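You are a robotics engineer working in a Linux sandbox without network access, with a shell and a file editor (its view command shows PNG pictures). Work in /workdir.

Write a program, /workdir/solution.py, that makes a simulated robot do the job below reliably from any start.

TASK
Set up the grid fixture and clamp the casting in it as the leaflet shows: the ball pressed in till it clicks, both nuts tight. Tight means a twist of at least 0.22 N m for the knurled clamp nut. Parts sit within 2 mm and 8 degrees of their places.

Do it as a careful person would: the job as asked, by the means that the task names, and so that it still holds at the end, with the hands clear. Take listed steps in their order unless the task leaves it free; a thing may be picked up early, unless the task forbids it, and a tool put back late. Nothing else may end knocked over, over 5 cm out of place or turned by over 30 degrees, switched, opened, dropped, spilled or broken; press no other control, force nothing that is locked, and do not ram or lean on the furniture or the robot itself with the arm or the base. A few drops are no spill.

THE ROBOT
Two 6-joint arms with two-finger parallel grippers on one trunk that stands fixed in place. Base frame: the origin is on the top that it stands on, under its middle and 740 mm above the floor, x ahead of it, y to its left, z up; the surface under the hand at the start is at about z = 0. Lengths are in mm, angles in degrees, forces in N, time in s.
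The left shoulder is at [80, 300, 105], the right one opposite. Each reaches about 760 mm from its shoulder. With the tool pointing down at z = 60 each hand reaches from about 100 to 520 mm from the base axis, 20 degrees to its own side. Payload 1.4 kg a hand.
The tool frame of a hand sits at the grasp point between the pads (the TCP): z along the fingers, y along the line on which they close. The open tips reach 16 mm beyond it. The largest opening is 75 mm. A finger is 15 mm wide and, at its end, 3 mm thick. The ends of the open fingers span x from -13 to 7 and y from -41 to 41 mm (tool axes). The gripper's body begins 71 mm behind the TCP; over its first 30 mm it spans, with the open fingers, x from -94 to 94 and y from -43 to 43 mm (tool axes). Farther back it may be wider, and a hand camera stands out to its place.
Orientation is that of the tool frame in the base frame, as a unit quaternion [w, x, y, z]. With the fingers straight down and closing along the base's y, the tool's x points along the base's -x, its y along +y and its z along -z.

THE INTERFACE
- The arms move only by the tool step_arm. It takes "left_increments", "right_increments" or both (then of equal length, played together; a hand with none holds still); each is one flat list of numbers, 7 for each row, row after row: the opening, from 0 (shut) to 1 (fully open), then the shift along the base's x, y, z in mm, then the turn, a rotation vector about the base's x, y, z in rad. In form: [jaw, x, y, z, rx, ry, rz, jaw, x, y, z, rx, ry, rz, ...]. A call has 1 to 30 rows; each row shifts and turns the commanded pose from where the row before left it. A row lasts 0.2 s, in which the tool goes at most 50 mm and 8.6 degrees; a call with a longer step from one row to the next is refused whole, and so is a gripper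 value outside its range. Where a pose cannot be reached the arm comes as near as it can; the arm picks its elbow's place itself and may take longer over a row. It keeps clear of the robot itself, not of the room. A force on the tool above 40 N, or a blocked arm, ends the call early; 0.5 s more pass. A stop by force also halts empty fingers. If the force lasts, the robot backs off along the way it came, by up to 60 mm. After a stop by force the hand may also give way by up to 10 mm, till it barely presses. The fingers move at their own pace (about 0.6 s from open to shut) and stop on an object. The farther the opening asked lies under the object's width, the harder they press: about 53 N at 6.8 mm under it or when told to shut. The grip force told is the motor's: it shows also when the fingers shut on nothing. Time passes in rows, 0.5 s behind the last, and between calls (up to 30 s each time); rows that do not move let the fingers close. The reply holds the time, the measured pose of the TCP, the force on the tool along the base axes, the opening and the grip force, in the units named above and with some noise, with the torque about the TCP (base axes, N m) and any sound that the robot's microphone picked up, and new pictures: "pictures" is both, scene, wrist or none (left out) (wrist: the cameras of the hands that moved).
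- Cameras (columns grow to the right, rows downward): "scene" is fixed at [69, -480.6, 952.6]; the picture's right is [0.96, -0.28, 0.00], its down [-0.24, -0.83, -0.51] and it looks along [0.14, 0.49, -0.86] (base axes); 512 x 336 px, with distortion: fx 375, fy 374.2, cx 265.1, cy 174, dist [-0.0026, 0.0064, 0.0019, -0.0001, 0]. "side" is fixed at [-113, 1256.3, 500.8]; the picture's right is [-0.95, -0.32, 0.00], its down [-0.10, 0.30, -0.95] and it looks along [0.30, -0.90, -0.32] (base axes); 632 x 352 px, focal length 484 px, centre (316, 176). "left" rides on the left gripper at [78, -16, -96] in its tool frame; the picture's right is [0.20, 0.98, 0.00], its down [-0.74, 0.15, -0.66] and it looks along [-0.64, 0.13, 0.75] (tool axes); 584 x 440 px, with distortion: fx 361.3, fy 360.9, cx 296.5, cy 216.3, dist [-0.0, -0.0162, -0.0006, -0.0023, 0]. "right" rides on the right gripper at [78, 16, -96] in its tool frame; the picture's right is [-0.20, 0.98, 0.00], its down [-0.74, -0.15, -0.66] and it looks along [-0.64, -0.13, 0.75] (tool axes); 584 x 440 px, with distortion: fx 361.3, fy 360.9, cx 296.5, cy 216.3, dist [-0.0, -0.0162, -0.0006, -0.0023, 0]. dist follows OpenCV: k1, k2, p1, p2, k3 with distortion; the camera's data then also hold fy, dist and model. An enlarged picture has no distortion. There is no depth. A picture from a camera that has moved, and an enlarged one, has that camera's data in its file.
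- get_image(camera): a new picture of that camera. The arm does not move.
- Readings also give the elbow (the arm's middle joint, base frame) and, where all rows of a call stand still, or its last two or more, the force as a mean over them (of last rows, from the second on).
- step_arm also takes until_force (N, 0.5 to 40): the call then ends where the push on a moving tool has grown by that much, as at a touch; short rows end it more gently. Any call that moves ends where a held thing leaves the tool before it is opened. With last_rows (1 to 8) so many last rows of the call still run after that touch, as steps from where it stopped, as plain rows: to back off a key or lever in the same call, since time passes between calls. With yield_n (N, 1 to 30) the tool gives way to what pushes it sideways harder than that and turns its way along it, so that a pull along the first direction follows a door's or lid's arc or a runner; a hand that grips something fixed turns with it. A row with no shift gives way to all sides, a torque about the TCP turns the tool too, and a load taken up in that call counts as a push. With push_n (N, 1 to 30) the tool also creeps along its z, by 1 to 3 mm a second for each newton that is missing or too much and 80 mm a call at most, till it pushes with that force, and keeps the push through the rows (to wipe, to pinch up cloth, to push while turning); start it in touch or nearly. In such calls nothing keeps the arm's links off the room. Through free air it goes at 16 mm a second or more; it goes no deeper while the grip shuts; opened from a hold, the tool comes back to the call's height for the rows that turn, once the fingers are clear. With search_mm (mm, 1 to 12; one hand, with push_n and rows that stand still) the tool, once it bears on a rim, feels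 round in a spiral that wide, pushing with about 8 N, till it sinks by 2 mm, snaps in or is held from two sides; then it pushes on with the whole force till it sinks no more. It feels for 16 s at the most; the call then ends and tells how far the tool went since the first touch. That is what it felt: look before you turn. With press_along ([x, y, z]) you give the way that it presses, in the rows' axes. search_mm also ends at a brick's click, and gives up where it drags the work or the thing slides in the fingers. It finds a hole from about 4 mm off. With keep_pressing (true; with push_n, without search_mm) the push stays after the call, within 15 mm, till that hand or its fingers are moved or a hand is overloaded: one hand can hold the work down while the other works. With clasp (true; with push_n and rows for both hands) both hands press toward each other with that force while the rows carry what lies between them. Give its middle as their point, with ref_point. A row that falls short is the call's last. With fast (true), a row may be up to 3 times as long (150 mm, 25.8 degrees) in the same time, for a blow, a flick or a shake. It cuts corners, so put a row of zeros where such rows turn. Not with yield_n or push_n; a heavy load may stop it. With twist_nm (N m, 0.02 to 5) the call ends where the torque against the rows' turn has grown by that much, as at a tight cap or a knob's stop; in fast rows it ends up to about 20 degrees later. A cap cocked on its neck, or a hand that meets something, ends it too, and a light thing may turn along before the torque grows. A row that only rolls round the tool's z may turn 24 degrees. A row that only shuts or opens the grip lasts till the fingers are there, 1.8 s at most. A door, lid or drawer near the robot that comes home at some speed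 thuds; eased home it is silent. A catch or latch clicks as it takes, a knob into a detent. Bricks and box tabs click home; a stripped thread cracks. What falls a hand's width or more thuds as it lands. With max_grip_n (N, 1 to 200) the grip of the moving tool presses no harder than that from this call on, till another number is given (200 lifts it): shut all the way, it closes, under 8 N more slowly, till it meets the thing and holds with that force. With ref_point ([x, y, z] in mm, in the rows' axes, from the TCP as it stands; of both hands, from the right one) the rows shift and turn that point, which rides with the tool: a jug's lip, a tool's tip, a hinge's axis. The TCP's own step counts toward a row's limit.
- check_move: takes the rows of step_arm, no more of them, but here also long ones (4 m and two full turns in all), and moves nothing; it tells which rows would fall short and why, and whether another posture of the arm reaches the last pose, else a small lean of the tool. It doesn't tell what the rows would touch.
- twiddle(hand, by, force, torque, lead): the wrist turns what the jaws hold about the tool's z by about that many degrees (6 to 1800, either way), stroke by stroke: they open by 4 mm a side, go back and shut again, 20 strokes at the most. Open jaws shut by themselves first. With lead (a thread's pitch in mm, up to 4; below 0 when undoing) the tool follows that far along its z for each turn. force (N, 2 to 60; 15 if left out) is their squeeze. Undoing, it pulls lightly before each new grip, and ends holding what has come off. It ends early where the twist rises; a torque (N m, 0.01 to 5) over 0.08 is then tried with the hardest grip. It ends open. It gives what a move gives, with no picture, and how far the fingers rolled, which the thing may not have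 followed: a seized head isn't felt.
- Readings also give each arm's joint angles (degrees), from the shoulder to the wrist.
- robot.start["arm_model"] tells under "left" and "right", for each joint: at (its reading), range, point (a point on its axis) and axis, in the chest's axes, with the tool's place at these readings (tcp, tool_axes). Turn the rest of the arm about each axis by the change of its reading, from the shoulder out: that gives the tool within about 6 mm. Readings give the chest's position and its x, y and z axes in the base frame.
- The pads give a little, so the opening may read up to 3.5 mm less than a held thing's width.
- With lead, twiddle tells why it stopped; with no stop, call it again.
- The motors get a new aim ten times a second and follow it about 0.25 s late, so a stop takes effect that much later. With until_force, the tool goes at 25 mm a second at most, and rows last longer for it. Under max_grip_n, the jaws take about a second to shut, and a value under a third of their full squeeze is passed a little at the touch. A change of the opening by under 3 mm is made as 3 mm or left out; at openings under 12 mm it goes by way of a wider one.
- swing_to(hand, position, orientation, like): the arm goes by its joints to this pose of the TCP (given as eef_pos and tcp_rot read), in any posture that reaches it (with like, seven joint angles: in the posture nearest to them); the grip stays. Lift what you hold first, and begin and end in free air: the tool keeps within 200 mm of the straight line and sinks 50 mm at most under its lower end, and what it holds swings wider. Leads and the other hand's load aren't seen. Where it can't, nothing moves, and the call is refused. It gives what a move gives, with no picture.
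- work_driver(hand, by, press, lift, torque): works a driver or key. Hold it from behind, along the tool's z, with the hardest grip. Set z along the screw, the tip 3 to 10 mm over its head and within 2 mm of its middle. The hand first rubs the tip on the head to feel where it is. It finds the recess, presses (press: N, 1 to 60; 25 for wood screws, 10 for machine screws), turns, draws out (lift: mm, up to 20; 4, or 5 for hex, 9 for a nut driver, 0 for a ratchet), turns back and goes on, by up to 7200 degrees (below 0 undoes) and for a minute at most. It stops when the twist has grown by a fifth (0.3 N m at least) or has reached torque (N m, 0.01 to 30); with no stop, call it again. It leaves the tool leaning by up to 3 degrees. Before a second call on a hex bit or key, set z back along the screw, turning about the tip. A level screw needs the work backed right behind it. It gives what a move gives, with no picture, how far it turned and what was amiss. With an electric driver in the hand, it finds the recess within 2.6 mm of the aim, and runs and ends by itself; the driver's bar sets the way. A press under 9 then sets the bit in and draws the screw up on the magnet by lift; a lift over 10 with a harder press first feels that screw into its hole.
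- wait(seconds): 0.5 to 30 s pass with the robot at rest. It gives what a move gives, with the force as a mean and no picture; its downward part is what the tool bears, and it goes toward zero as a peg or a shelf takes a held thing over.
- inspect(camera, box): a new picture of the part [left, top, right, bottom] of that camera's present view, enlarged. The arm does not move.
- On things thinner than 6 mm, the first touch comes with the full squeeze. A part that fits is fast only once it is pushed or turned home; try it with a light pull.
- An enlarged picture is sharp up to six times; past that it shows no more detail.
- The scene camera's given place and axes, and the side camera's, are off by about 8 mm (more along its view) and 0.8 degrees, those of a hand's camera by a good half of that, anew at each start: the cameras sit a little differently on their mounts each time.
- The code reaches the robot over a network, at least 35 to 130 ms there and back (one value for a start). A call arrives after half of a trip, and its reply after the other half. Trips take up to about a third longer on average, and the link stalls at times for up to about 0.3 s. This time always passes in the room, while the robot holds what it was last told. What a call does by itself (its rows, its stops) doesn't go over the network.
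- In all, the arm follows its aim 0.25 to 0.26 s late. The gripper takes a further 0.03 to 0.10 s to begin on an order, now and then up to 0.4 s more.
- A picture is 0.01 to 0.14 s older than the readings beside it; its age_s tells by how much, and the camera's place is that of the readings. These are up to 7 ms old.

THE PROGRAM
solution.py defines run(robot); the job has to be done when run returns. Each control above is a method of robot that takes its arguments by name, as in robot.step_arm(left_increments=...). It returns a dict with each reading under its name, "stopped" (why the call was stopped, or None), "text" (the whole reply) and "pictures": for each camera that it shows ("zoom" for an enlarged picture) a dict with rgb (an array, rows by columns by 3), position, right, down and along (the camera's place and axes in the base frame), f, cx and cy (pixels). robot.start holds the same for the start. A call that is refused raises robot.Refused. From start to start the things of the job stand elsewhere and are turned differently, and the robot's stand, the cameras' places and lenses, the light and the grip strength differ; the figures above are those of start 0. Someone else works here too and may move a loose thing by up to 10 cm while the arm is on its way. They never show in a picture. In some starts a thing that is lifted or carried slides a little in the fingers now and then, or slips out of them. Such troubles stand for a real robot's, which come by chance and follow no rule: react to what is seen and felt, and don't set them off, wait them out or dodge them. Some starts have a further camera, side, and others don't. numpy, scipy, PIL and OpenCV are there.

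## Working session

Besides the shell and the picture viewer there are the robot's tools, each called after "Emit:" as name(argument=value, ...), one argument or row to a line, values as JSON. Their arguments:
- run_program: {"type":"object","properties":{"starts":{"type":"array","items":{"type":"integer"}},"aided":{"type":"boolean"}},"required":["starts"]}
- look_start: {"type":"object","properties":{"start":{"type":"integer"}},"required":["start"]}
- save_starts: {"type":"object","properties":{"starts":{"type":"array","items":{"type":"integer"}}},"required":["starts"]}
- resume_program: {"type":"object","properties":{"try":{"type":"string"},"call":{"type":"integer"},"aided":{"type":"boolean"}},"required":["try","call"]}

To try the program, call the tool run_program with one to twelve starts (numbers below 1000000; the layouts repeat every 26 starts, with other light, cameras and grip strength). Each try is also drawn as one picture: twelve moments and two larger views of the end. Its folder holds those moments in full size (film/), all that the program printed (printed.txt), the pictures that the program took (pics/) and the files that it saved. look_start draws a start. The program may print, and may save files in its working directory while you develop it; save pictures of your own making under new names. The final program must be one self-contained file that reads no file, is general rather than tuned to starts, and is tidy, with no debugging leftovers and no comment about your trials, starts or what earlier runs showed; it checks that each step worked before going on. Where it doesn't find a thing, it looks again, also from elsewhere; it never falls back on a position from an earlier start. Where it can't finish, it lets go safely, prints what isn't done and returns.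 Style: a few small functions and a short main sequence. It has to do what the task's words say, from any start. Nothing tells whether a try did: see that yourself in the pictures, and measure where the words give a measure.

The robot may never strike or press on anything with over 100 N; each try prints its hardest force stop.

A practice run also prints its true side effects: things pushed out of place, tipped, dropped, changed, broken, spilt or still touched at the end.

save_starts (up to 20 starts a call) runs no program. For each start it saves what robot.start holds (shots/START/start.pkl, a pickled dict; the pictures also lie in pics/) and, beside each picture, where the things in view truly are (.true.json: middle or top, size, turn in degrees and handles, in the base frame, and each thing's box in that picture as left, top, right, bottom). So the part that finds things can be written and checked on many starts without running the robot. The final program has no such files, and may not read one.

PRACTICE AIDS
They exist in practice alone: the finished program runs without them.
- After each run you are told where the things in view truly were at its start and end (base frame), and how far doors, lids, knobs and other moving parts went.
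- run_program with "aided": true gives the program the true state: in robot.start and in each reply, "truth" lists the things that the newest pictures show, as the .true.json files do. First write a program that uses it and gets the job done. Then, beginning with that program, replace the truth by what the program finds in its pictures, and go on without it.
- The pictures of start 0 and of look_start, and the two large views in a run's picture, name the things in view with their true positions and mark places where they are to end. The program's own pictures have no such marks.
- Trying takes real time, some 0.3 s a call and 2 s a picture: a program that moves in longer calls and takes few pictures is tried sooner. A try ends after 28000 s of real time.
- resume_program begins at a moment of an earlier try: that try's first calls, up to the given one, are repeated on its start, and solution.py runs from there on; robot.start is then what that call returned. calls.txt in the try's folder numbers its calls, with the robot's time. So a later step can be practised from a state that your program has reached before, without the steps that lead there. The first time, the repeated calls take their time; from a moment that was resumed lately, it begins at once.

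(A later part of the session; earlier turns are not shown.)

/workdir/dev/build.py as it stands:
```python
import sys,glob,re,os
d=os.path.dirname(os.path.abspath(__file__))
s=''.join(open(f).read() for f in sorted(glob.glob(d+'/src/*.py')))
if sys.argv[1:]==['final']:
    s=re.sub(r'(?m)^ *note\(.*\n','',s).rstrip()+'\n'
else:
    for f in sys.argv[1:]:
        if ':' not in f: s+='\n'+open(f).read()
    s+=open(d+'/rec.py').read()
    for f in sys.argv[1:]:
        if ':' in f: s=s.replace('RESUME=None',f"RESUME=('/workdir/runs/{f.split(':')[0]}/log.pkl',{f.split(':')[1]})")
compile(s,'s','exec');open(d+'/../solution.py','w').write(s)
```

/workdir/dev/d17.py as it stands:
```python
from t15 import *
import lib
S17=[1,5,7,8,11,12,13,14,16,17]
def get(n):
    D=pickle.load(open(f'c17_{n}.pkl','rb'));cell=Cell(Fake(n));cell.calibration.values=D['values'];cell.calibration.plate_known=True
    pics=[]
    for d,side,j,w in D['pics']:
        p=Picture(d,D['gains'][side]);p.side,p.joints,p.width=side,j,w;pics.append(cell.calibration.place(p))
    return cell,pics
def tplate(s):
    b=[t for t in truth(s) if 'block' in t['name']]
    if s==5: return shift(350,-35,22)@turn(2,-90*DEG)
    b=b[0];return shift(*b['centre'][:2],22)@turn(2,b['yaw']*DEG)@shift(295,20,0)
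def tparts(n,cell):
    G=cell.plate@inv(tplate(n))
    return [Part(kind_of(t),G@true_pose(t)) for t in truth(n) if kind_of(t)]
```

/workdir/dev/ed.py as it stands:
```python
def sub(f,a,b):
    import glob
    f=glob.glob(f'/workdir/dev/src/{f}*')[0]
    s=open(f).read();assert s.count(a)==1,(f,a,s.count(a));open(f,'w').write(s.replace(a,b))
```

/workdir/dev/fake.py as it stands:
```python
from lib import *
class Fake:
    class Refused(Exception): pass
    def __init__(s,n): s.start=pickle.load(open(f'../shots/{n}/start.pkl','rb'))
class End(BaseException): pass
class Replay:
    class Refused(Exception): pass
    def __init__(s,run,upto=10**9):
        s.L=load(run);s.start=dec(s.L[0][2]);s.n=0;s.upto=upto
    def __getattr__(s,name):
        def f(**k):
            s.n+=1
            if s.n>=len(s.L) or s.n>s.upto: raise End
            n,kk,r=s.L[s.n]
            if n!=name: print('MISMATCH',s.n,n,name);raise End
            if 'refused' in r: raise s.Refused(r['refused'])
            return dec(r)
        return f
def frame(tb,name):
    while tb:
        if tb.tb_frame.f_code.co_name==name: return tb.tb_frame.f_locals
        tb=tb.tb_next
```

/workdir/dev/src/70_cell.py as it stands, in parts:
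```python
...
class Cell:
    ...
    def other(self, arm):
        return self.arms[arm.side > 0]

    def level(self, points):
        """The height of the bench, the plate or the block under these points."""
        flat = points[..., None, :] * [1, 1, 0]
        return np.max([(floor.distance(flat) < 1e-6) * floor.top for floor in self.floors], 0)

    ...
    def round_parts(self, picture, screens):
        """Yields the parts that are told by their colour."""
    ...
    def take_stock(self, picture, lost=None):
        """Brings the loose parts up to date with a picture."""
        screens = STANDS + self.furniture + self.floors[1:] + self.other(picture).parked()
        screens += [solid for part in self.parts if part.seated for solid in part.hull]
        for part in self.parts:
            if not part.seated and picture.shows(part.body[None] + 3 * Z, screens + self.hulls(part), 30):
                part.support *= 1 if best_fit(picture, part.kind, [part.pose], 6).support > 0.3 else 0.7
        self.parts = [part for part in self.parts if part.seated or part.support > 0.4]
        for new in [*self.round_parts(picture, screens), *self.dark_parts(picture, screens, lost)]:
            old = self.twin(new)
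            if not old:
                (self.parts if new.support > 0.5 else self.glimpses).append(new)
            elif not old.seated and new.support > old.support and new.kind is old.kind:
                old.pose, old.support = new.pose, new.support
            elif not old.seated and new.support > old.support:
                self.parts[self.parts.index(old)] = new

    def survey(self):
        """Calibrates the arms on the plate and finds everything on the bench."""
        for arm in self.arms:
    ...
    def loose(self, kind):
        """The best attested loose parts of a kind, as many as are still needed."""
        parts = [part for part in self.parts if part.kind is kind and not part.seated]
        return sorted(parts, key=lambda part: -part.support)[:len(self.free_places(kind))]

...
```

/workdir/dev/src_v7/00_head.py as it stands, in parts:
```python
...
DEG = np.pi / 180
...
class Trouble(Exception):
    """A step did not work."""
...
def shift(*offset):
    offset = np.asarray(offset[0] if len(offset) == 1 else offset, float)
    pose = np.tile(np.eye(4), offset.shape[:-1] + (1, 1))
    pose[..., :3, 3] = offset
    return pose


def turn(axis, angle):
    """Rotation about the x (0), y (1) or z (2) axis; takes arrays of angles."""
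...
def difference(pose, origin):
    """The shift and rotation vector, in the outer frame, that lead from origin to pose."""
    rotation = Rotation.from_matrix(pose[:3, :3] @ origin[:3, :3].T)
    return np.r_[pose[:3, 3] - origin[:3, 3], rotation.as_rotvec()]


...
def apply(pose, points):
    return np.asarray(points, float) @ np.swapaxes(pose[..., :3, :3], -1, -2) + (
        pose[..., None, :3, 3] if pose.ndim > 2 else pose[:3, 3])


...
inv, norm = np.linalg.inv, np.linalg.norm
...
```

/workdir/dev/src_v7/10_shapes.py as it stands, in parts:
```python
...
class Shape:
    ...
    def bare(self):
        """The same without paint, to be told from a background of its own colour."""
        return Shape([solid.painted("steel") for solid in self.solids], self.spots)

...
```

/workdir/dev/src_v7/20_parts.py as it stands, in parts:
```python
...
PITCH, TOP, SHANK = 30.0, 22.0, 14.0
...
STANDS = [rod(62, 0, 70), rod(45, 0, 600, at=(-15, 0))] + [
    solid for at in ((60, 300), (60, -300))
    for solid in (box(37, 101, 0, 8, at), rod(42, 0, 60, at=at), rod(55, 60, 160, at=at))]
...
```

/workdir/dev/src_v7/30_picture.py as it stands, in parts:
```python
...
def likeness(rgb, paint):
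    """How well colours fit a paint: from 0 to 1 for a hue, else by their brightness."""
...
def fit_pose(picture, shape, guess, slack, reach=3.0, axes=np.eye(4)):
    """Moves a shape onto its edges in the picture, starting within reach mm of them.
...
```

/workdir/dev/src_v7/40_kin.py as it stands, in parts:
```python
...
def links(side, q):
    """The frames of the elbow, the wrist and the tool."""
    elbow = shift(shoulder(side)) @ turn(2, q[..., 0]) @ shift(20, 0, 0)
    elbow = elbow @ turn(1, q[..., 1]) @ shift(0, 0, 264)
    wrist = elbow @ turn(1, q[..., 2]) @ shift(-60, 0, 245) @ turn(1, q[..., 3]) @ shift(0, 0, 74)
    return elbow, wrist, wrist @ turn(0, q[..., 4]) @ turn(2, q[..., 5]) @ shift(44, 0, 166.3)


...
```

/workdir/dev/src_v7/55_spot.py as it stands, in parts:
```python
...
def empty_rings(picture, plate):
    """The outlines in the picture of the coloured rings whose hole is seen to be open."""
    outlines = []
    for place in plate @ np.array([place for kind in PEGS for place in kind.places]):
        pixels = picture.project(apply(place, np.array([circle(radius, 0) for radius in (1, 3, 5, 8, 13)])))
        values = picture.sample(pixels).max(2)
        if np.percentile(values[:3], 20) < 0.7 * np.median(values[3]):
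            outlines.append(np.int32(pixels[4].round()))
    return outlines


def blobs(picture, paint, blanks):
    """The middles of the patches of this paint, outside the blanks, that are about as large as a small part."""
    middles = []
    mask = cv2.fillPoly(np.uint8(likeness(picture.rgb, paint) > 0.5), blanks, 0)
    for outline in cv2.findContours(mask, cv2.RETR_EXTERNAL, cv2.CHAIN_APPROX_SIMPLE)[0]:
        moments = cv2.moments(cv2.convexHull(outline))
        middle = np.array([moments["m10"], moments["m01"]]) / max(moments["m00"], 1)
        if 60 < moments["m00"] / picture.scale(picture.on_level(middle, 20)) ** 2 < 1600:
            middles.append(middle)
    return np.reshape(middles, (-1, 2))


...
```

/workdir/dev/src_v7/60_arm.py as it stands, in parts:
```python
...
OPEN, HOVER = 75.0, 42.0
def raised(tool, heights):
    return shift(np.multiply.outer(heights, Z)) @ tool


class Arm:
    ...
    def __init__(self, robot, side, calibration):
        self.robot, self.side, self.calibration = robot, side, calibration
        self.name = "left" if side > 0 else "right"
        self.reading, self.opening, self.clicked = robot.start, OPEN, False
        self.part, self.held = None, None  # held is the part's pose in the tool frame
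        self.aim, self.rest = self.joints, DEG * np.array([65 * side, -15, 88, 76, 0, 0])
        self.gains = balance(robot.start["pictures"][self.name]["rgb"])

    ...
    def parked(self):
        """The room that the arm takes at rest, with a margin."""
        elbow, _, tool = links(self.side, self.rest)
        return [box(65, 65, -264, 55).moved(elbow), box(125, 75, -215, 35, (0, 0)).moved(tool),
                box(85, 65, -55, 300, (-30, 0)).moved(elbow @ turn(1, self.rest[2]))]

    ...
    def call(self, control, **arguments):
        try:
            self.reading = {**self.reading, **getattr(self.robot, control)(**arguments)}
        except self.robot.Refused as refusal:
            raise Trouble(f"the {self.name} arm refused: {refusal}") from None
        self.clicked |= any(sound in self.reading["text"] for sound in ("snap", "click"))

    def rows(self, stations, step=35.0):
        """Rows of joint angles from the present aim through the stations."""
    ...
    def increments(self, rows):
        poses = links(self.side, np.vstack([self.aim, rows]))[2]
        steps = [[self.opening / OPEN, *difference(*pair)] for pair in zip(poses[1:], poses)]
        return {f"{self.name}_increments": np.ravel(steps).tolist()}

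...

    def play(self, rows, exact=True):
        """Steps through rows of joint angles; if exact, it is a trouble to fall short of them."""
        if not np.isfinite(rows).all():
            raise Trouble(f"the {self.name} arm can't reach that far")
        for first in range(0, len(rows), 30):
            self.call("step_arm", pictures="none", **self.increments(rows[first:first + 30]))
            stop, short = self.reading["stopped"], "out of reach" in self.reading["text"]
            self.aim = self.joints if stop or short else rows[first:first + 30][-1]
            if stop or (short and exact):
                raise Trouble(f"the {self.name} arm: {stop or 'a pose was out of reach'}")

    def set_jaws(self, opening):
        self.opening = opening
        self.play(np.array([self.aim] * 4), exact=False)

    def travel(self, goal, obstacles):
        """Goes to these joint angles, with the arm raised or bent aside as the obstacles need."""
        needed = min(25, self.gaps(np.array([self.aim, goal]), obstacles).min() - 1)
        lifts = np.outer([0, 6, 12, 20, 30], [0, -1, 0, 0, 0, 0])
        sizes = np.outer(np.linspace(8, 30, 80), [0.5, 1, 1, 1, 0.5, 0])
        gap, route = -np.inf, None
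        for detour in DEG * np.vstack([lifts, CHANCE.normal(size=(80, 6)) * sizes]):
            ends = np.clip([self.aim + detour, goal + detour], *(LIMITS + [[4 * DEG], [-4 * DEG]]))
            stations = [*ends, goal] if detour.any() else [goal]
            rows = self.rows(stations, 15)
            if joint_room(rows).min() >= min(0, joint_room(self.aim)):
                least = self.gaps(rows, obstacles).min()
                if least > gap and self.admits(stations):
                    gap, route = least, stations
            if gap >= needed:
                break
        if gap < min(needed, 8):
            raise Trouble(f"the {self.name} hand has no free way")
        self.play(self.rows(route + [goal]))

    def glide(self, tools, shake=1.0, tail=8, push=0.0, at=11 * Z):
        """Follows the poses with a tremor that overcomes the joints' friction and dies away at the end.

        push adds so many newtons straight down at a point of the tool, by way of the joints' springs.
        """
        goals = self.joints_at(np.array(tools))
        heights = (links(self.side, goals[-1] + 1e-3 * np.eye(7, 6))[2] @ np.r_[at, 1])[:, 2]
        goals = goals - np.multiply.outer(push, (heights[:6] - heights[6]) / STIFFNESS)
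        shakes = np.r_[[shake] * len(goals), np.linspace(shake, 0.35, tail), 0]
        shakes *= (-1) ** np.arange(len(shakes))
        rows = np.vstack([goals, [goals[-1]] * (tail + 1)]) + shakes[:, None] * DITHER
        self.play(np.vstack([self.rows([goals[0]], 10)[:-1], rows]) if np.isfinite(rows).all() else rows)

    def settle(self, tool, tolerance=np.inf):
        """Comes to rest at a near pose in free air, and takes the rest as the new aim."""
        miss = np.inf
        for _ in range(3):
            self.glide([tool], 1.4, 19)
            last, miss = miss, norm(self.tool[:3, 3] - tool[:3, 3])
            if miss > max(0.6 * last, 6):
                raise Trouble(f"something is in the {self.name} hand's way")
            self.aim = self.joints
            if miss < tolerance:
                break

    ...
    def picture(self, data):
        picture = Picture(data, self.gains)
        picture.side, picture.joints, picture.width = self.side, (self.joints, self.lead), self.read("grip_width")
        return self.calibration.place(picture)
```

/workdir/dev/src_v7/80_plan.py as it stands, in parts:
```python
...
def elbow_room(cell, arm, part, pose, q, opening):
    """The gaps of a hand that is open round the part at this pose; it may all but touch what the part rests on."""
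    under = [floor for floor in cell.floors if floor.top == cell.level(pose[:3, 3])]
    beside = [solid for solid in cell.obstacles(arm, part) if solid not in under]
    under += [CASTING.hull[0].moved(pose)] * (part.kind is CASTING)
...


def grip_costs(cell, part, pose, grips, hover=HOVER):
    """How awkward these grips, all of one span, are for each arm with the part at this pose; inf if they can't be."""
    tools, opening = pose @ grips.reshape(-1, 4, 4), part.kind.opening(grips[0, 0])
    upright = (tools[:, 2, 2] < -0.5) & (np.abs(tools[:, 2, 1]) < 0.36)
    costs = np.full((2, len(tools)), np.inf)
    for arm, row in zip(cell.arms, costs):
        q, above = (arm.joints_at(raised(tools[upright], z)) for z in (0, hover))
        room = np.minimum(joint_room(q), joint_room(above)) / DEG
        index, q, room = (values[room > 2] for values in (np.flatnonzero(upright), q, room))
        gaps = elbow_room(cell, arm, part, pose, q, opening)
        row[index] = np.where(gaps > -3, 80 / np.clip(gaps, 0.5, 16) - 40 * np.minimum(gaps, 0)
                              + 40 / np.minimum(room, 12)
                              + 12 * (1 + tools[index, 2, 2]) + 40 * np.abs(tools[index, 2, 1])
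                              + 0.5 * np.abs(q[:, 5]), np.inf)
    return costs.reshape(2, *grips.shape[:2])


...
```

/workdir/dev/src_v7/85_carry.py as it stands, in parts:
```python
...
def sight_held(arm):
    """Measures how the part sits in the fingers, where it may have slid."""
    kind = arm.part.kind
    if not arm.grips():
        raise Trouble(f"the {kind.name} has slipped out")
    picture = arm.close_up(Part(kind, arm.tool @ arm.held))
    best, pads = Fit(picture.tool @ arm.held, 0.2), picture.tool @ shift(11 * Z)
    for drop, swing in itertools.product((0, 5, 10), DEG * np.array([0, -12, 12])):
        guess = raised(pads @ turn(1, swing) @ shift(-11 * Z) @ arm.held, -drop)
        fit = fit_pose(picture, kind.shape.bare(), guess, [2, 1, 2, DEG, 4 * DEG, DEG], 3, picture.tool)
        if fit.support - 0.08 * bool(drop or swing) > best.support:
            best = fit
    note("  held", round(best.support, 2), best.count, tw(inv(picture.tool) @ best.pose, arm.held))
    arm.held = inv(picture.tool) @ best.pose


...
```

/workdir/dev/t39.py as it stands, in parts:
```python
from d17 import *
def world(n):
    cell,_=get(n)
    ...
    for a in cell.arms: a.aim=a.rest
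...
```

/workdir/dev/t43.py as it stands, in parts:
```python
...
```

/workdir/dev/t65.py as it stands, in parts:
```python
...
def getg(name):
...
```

View /workdir/pics/m.png

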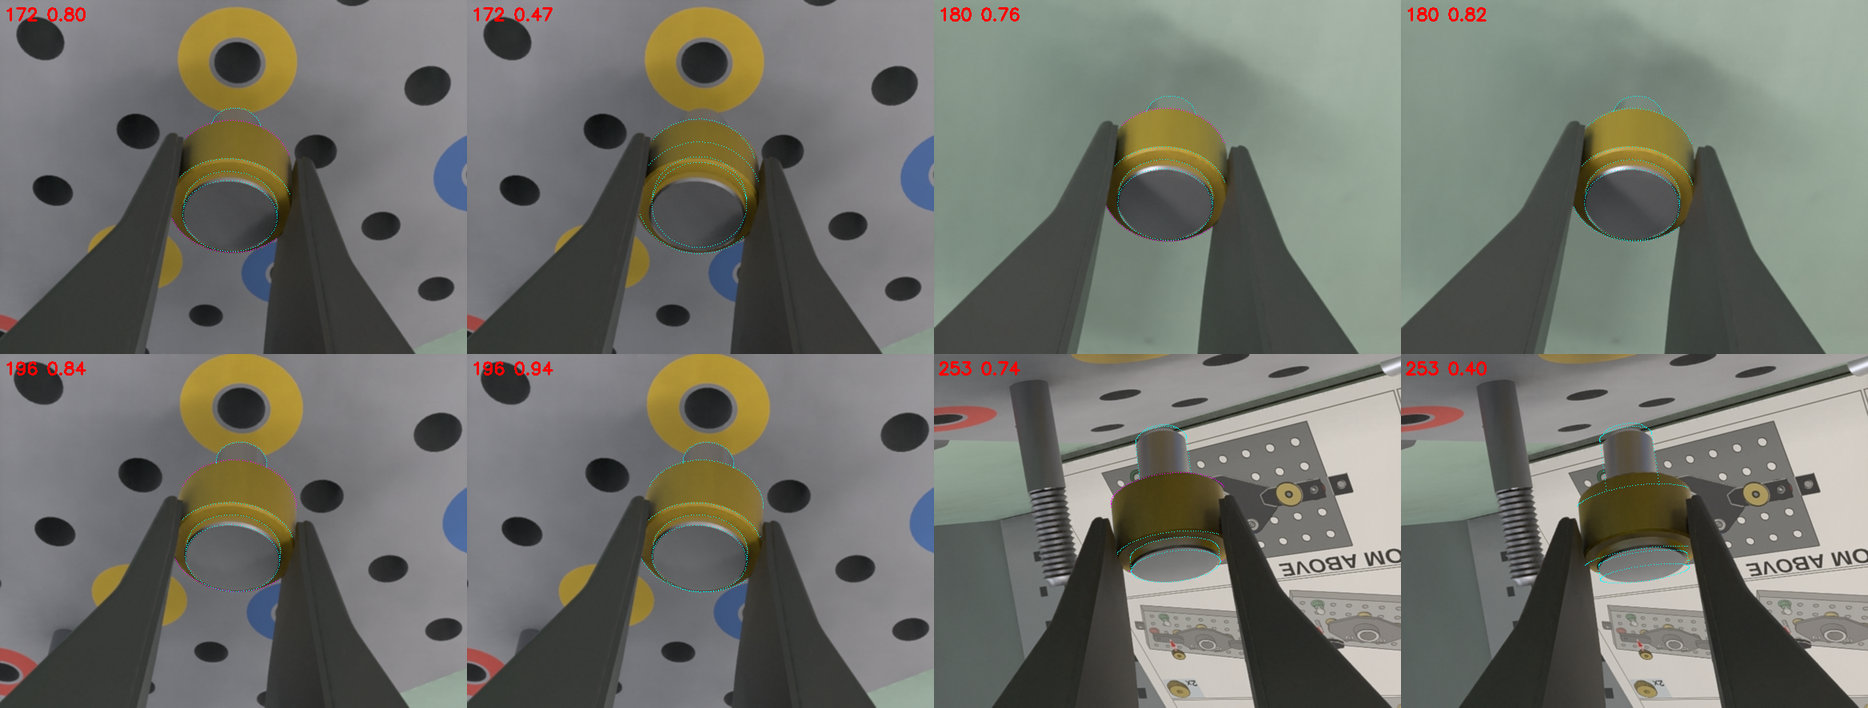

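```bash
cd /workdir/dev && export OMP_NUM_THREADS=1 OPENBLAS_NUM_THREADS=1 && python3 - <<'EOF'
from ed import sub
# held fit: painted and bare
sub('85','''    for drop, swing in itertools.product((0, 5, 10), DEG * np.array([0, -12, 12])):
        guess = raised(pads @ turn(1, swing) @ shift(-11 * Z) @ arm.held, -drop)
        fit = fit_pose(picture, kind.shape.bare(), guess, [2, 1, 2, DEG, 4 * DEG, DEG], 3, picture.tool)
''','''    for drop, swing, shape in itertools.product((0, 5, 10), (0, -12, 12), (kind.shape, kind.shape.bare())):
        guess = raised(pads @ turn(1, swing * DEG) @ shift(-11 * Z) @ arm.held, -drop)
        fit = fit_pose(picture, shape, guess, [2, 1, 2, DEG, 4 * DEG, DEG], 3, picture.tool)
''')
# phantoms
sub('55','''for radius in (1, 3, 5, 8, 13)]''','''for radius in (1, 3, 5, 8, 16)]''')
sub('55','''    middles = []
    mask = cv2.fillPoly(np.uint8(likeness(picture.rgb, paint) > 0.5), blanks, 0)
''','''    middles, mask = [], np.uint8(likeness(picture.rgb, paint) > 0.5)
    for blank in blanks:
        cv2.fillConvexPoly(mask, blank, 0)
''')
sub('70','''                self.parts[self.parts.index(old)] = new
''','''                self.parts[self.parts.index(old)] = new
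        self.parts = [part for part in self.parts
                      if part.seated or self.level(part.body) != TOP or part in self.loose(part.kind)]
''')
# tolerant moves
sub('60','''    def play(self, rows, exact=True):
        """Steps through rows of joint angles; if exact, it is a trouble to fall short of them."""
''','''    def play(self, rows, leeway=0.0):
        """Steps through rows of joint angles; it is a trouble to fall short of them by more than the leeway."""
''')
sub('60','''            self.call("step_arm", pictures="none", **self.increments(rows[first:first + 30]))
            stop, short = self.reading["stopped"], "out of reach" in self.reading["text"]
            self.aim = self.joints if stop or short else rows[first:first + 30][-1]
            if stop or (short and exact):
''','''            self.call("step_arm", pictures="none", **self.increments(rows[first:first + 30]))
            stop, short = self.reading["stopped"], "out of reach" in self.reading["text"]
            goal = rows[first:first + 30][-1]
            self.aim = self.joints if stop or short else goal
            if stop or norm(difference(*links(self.side, np.array([self.aim, goal]))[2])[:3]) > leeway:
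''')
sub('60','''self.play(np.array([self.aim] * 4), exact=False)''','''self.play(np.array([self.aim] * 4), np.inf)''')
sub('60','''        self.play(self.rows(route + [goal]))''','''        self.play(self.rows(route + [goal]), 25)''')
sub('60','''    def glide(self, tools, shake=1.0, tail=8, push=0.0, at=11 * Z):''','''    def glide(self, tools, shake=1.0, tail=8, push=0.0, at=11 * Z, leeway=0.0):''')
sub('60','''        self.play(np.vstack([self.rows([goals[0]], 10)[:-1], rows]) if np.isfinite(rows).all() else rows)''',
'''        self.play(np.vstack([self.rows(rows[:1], 10), rows[1:]]) if np.isfinite(rows).all() else rows, leeway)''')
sub('60','''            self.glide([tool], 1.4, 19)''','''            self.glide([tool], 1.4, 19, leeway=15)''')
sub('60','''        self.part, self.held = None, None  # held is the part's pose in the tool frame
''','''        self.part, self.held = None, None  # held is the part's pose in the tool frame
        self.snags = []  # where the hand was when something went wrong
''')
# planner
sub('80','''        index, q, room = (values[room > 2] for values in (np.flatnonzero(upright), q, room))
        gaps = elbow_room(cell, arm, part, pose, q, opening)
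        row[index] = np.where(gaps > -3, 80 / np.clip(gaps, 0.5, 16) - 40 * np.minimum(gaps, 0)
                              + 40 / np.minimum(room, 12)
                              + 12 * (1 + tools[index, 2, 2]) + 40 * np.abs(tools[index, 2, 1])
                              + 0.5 * np.abs(q[:, 5]), np.inf)
''','''        index, q, above, room = (values[room > 2] for values in (np.flatnonzero(upright), q, above, room))
        gaps = elbow_room(cell, arm, part, pose, q, opening)
        to_robot = np.minimum(arm.gaps(q, STANDS, opening, []), arm.gaps(above, STANDS, OPEN, []))
        row[index] = np.where(gaps > -3, 80 / np.clip(gaps, 0.5, 16) - 40 * np.minimum(gaps, 0)
                              + 2 * np.maximum(20 - to_robot, 0) + 40 / np.minimum(room, 12)
                              + 12 * (1 + tools[index, 2, 2]) + 40 * np.abs(tools[index, 2, 1])
                              + 0.5 * np.abs(q[:, 5]) + snag_costs(arm, tools[index]), np.inf)
''')
sub('80','''def grip_costs(''','''def snag_costs(arm, tools):
    """The cost of poses that are like those at which something went wrong."""
    return sum(25 * (norm(tools[:, :2, 3] - snag[:2, 3], axis=1) < 35)
               * np.maximum(1 - norm(tools[:, :3, :3] - snag[:3, :3], axis=(1, 2)), 0) for snag in arm.snags)


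def grip_costs(''')
EOF
grep -n "exact" src/*.py; sed -n '/^def recover/,/^def advance/p' src/90_job.py
```

```text
def recover(cell):
    """After a trouble, takes the busy hand clear and looks again at what it was working on."""
    for arm in cell.arms:
        if arm.part:
            cell.busy_at = arm.tool[:3, 3]
        if arm.part or arm.gaps(arm.joints[None], cell.floors + cell.hulls()).min() < 25:
            with suppress(Trouble):
                arm.let_go(arm.read("grip_width") + 10)
    for part in cell.unfinished():
        with suppress(Trouble):
            confirm(cell, part)


def advance(cell, kind, whim):
```

```bash
cd /workdir/dev && export OMP_NUM_THREADS=1 OPENBLAS_NUM_THREADS=1 && python3 - <<'EOF'
from ed import sub
sub('80','''    return sum(25 * (norm(tools[:, :2, 3] - snag[:2, 3], axis=1) < 35)
               * np.maximum(1 - norm(tools[:, :3, :3] - snag[:3, :3], axis=(1, 2)), 0) for snag in arm.snags)
''','''    return sum(np.maximum(24 - 36 * norm(tools[:, :3, :3] - snag[:3, :3], axis=(1, 2)), 0)
               * (norm(tools[:, :2, 3] - snag[:2, 3], axis=1) < 40) for snag in arm.snags)
''')
sub('60','''    def call(self, control, **arguments):''','''    def snag(self, what):
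        """Remembers where the hand is, so that such poses are shunned, and gives the trouble to raise."""
        self.snags.append(self.tool)
        return Trouble(f"the {self.name} arm: {what}")

    def call(self, control, **arguments):''')
sub('60','''                raise Trouble(f"the {self.name} arm: {stop or 'a pose was out of reach'}")''','''                raise self.snag(stop or "a pose was out of reach")''')
sub('60','''raise Trouble(f"something is in the {self.name} hand's way")''','''raise self.snag("something is in its way")''')
sub('60','''        self.part, self.held = None, None  # held is the part's pose in the tool frame
        self.snags = []  # where the hand was when something went wrong
''','''        self.part, self.held, self.snags = None, None, []  # held is the part's pose in the tool frame
''')
sub('85','''raise Trouble(f"the fingers missed the {part.kind.name}")''','''raise arm.snag(f"the fingers missed the {part.kind.name}")''')
sub('85','''raise Trouble(f"the {leg.part.kind.name} did not go into its place")''','''raise arm.snag(f"the {leg.part.kind.name} did not go into its place")''')
EOF
SRC=src_v7 python3 t43.py 1 5 7 8 11 12 13 14 16 > o1.txt & time python3 t43.py 1 5 7 8 11 12 13 14 16 > o2.txt; wait; paste -d'\n' o1.txt o2.txt
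```

```text
1 pad:l18 pad:l19 pad:l60> pad:r31 pin:l18 pin:l19 post:l19 post:l23 ball:l222> ball:r29 casting:r20 clamp:r21 clamp:r24 nut:r17 [r40/0] nut:r20 [l41/5]
1 pad:l18 pad:l19 pad:l60> pad:r31 pin:l18 pin:l19 post:l19 post:l23 ball:l222> ball:r29 casting:r20 clamp:r21 clamp:r63 nut:r17 [r40/0] nut:r34 [l41/5]
5 pad:l18 pad:l19 pad:l99> pad:r35 pin:r18 pin:l19 post:l19 post:l24 ball:r67> ball:l34 casting:r19 clamp:r20 clamp:l21 nut:r17 [r40/0] nut:r18 [l41/5]
5 pad:l18 pad:l19 pad:l99> pad:r35 pin:r18 pin:l19 post:l19 post:l24 ball:l69> ball:r29 casting:r19 clamp:r20 clamp:r24 nut:r17 [r40/0] nut:r18 [l41/5]
7 pad:l19 pad:l19 pad:r29 pin:r19 pin:l24 post:l19 post:r22 ball:r57> ball:r29 casting:r19 clamp:r20 clamp:r28 nut:r18 [r40/0] nut:r20 [l33/10]
7 pad:l19 pad:l19 pad:r29 pin:r19 pin:r51 post:l19 post:r22 ball:r57> ball:r29 casting:r19 clamp:r20 clamp:r28 nut:r18 [r40/0] nut:r42 [l33/10]
8 pad:r18 pad:l19 pad:r21 pin:l20 pin:r20 post:r19 post:l22 ball:l69> ball:r34 casting:r26 clamp:r22 clamp:r52 nut:r18 [r38/5] nut:r23 [r27/20]
8 pad:r18 pad:l19 pad:r21 pin:l20 pin:r23 post:r19 post:l22 ball:l69> ball:r34 casting:r26 clamp:r22 clamp:r52 nut:r18 [r38/5] nut:r23 [r27/20]
11 pad:r18 pad:l19 pad:l115> pad:l59> pad:r31 pin:r18 pin:l19 post:l19 post:r23 ball:l57> ball:r18 casting:r20 clamp:r21 clamp:r22 nut:r17 [r40/0] nut:r18 [r27/10]
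11 pad:r18 pad:l19 pad:l115> pad:l59> pad:r31 pin:r18 pin:l19 post:l19 post:r23 ball:l57> ball:r18 casting:r20 clamp:r21 clamp:r22 nut:r17 [r40/0] nut:r18 [r27/10]
12 pad:r18 pad:r19 pad:l20 pin:r19 pin:r19 post:r19 post:l46> post:r19 ball:l115> ball:r34 casting:r20 clamp:r20 clamp:r23 nut:r17 [r40/0] nut:r17 [r41/5]
12 pad:r18 pad:r19 pad:l20 pin:r19 pin:r19 post:r19 post:l46> post:r19 ball:l120> ball:l38 casting:r20 clamp:r20 clamp:r23 nut:r17 [r40/0] nut:r17 [r41/5]
13 pad:l18 pad:l19 pad:l20 pin:l18 pin:l21 post:l19 post:l35 ball:l35 casting:l19 clamp:l19 clamp:l40 nut:r18 [l32/10] nut:l20 [l41/0]
13 pad:l18 pad:l19 pad:l20 pin:l18 pin:l21 post:l19 post:l35 ball:l35 casting:l19 clamp:l19 clamp:l40 nut:r18 [l32/10] nut:l20 [l41/0]
14 pad:r18 pad:l19 pad:l32 pin:r19 pin:r19 post:r19 post:r19 ball:l64> ball:r34 casting:r20 clamp:r21 TROUBLE nut:r19 [r36/5] nut:r23 [r27/20]
14 pad:r18 pad:l19 pad:r52 pin:r20 pin:l20 post:r19 post:r19 ball:l66> ball:r34 casting:r20 clamp:r21 TROUBLE nut:r19 [r36/5] nut:r23 [r27/20]
16 pad:r18 pad:r19 pad:r21 pin:r19 pin:r20 post:r21 post:l21 ball:r32 casting:r22 clamp:r23 clamp:r49 nut:r18 [r30/15] nut:r19 [r26/25]
16 pad:r18 pad:r19 pad:r21 pin:r19 pin:r22 post:r21 post:l21 ball:r32 casting:r22 clamp:r23 clamp:r49 nut:r18 [r30/15] nut:r19 [r26/25]
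real	5m31.964s
user	9m13.063s
sys	0m0.859s
```

```bash
cd /workdir/dev && export OMP_NUM_THREADS=1 OPENBLAS_NUM_THREADS=1 && cat t56.py t67.py t65.py | head -70; (timeout 500 python3 t56.py 1 5 7 8 11 > o1.txt &) ; timeout 500 python3 t56.py 12 13 14 16 > o2.txt; sleep 20; cat o1.txt o2.txt | cut -c1-200
```

```text
from d17 import *
lib.note=lambda *a:None
for n in map(int,sys.argv[1:]):
    cell,pics=get(n);cell.find_furniture(pics)
    for p in pics: cell.take_stock(p)
    T=tparts(n,cell);o=[]
    for t in T:
        m=min(cell.parts,key=lambda p:norm(p.body-t.body))
        if norm(m.body-t.body)>12 or m.kind is not t.kind: o.append(('MISS',t.kind.name,t.body))
        elif abs(m.pose[2,2]-t.pose[2,2])>.3: o.append(('POSTURE',t.kind.name,t.body))
    for p in cell.parts:
        if min(norm(p.body-t.body) for t in T)>12: o.append(('EXTRA',p.kind.name,p.body,round(p.support,2)))
    print(n,len(T),len(cell.parts),round(min(p.support for p in cell.parts),2),o,flush=True)
from t65 import *
c,pics=getg(sys.argv[1]);ims=[]
for i,(n,p) in enumerate(pics):
    screens = STANDS + c.furniture + c.floors[1:] + c.other(p).parked()
    ph=[x for x in c.round_parts(p,screens) if c.level(x.body)==TOP]
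    if ph:
        im=draw(p,PLATE,c.plate)
        for o in empty_rings(p,c.plate): cv2.polylines(im,[o],True,(0,255,0))
        cv2.putText(im,f"{i} {p.side} "+' '.join(f'{x.support:.2f}' for x in ph),(5,25),0,.7,(255,0,0),2);ims.append(im)
mont(ims,3)
from fake import *
import lib
def getg(name):
    D=pickle.load(open(f'g_{name}.pkl','rb'))
    class R: start=D['start']
    c=Cell(R);c.calibration.values=D['values'];c.floors=D['floors'];c.furniture=D['furniture']
    c.parts=[Part(KINDS[k],pose,s,KINDS[k].places[pl[0]] if pl else None,done) for k,pose,s,pl,done in D['parts']]
    return c,D['pics']
if __name__=='__main__':
    c,pics=getg(sys.argv[1]);K=KINDS[int(sys.argv[2])];ims=[]
    at=np.array(sys.argv[3:6],float)
    for n,p in pics:
        screens = STANDS + c.furniture + c.floors[1:] + c.other(p).parked()+[solid for part in c.parts if part.seated for solid in part.hull]
        if not p.shows(at[None],STANDS,20): continue
        N=[x for x in (c.round_parts(p,screens) if K.round else c.dark_parts(p,screens,K)) if x.kind is K and norm(x.body-at)<50]
        im=None;txt=str(n)
        for x in N: im=draw(p,K.shape,x.pose,im,s=2);txt+=f" {x.support:.2f} {np.arccos(x.pose[2,2])/DEG:.0f} z{x.pose[2,3]:.0f}"
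        if im is None: im=draw(p,K.shape,shift(0,0,-5000),s=2) if 0 else cv2.resize(gam(p.rgb),None,fx=2,fy=2)
        im=crop(im,p.project(at)*2,200 if not K.round else 100);cv2.putText(im,txt,(5,20),0,.6,(255,0,0),2);ims.append(im)
    mont(ims[:18],6 if K.round else 4)
1 13 13 0.64 [('MISS', 'rest pad', array([431.91, 271.42,  11.  ])), ('EXTRA', 'rest pad', array([425.25, 281.5 ,  11.13]), np.float64(0.68))]
5 13 13 0.46 []
7 13 13 0.61 []
8 13 13 0.72 []
12 13 13 0.65 []
13 13 13 0.64 []
14 13 12 0.66 [('MISS', 'strap clamp', array([ 391.47, -520.22,    7.  ]))]
16 13 13 0.74 []
```

```bash
cd /workdir/dev && export OMP_NUM_THREADS=1 OPENBLAS_NUM_THREADS=1 && cat o1.txt | tail -1; cat > t76.py <<'EOF'
from t65 import *
for name in sys.argv[1:]:
    c,pics=getg(name)
    for i,(n,p) in enumerate(pics):
        screens = STANDS + c.furniture + c.floors[1:] + c.other(p).parked()
        ph=[x for x in c.round_parts(p,screens) if c.level(x.body)==TOP]
        if ph: print(name,i,n,[(x.kind.name,round(x.support,2),apply(inv(c.plate),x.body).round()) for x in ph])
EOF
SRC=src_v7 python3 t76.py 032_start17 > o1.txt & python3 t76.py 032_start17 > o2.txt; wait; cut -c1-260 o1.txt; echo; cut -c1-260 o2.txt
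```

```text
8 13 13 0.72 []
032_start17 20 151 [('rest pad', np.float64(0.52), array([48., -9., 14.])), ('clamp nut', np.float64(0.21), array([ 38., -15.,  14.]))]
11 13 14 0.66 [('EXTRA', 'rest pad', array([473.51,  45.82,  20.93]), np.float64(0.66))]
```

```bash
cd /workdir/dev && rm -rf src_v8 && cp -r src src_v8 && python3 build.py
```

```text
(no output)
```

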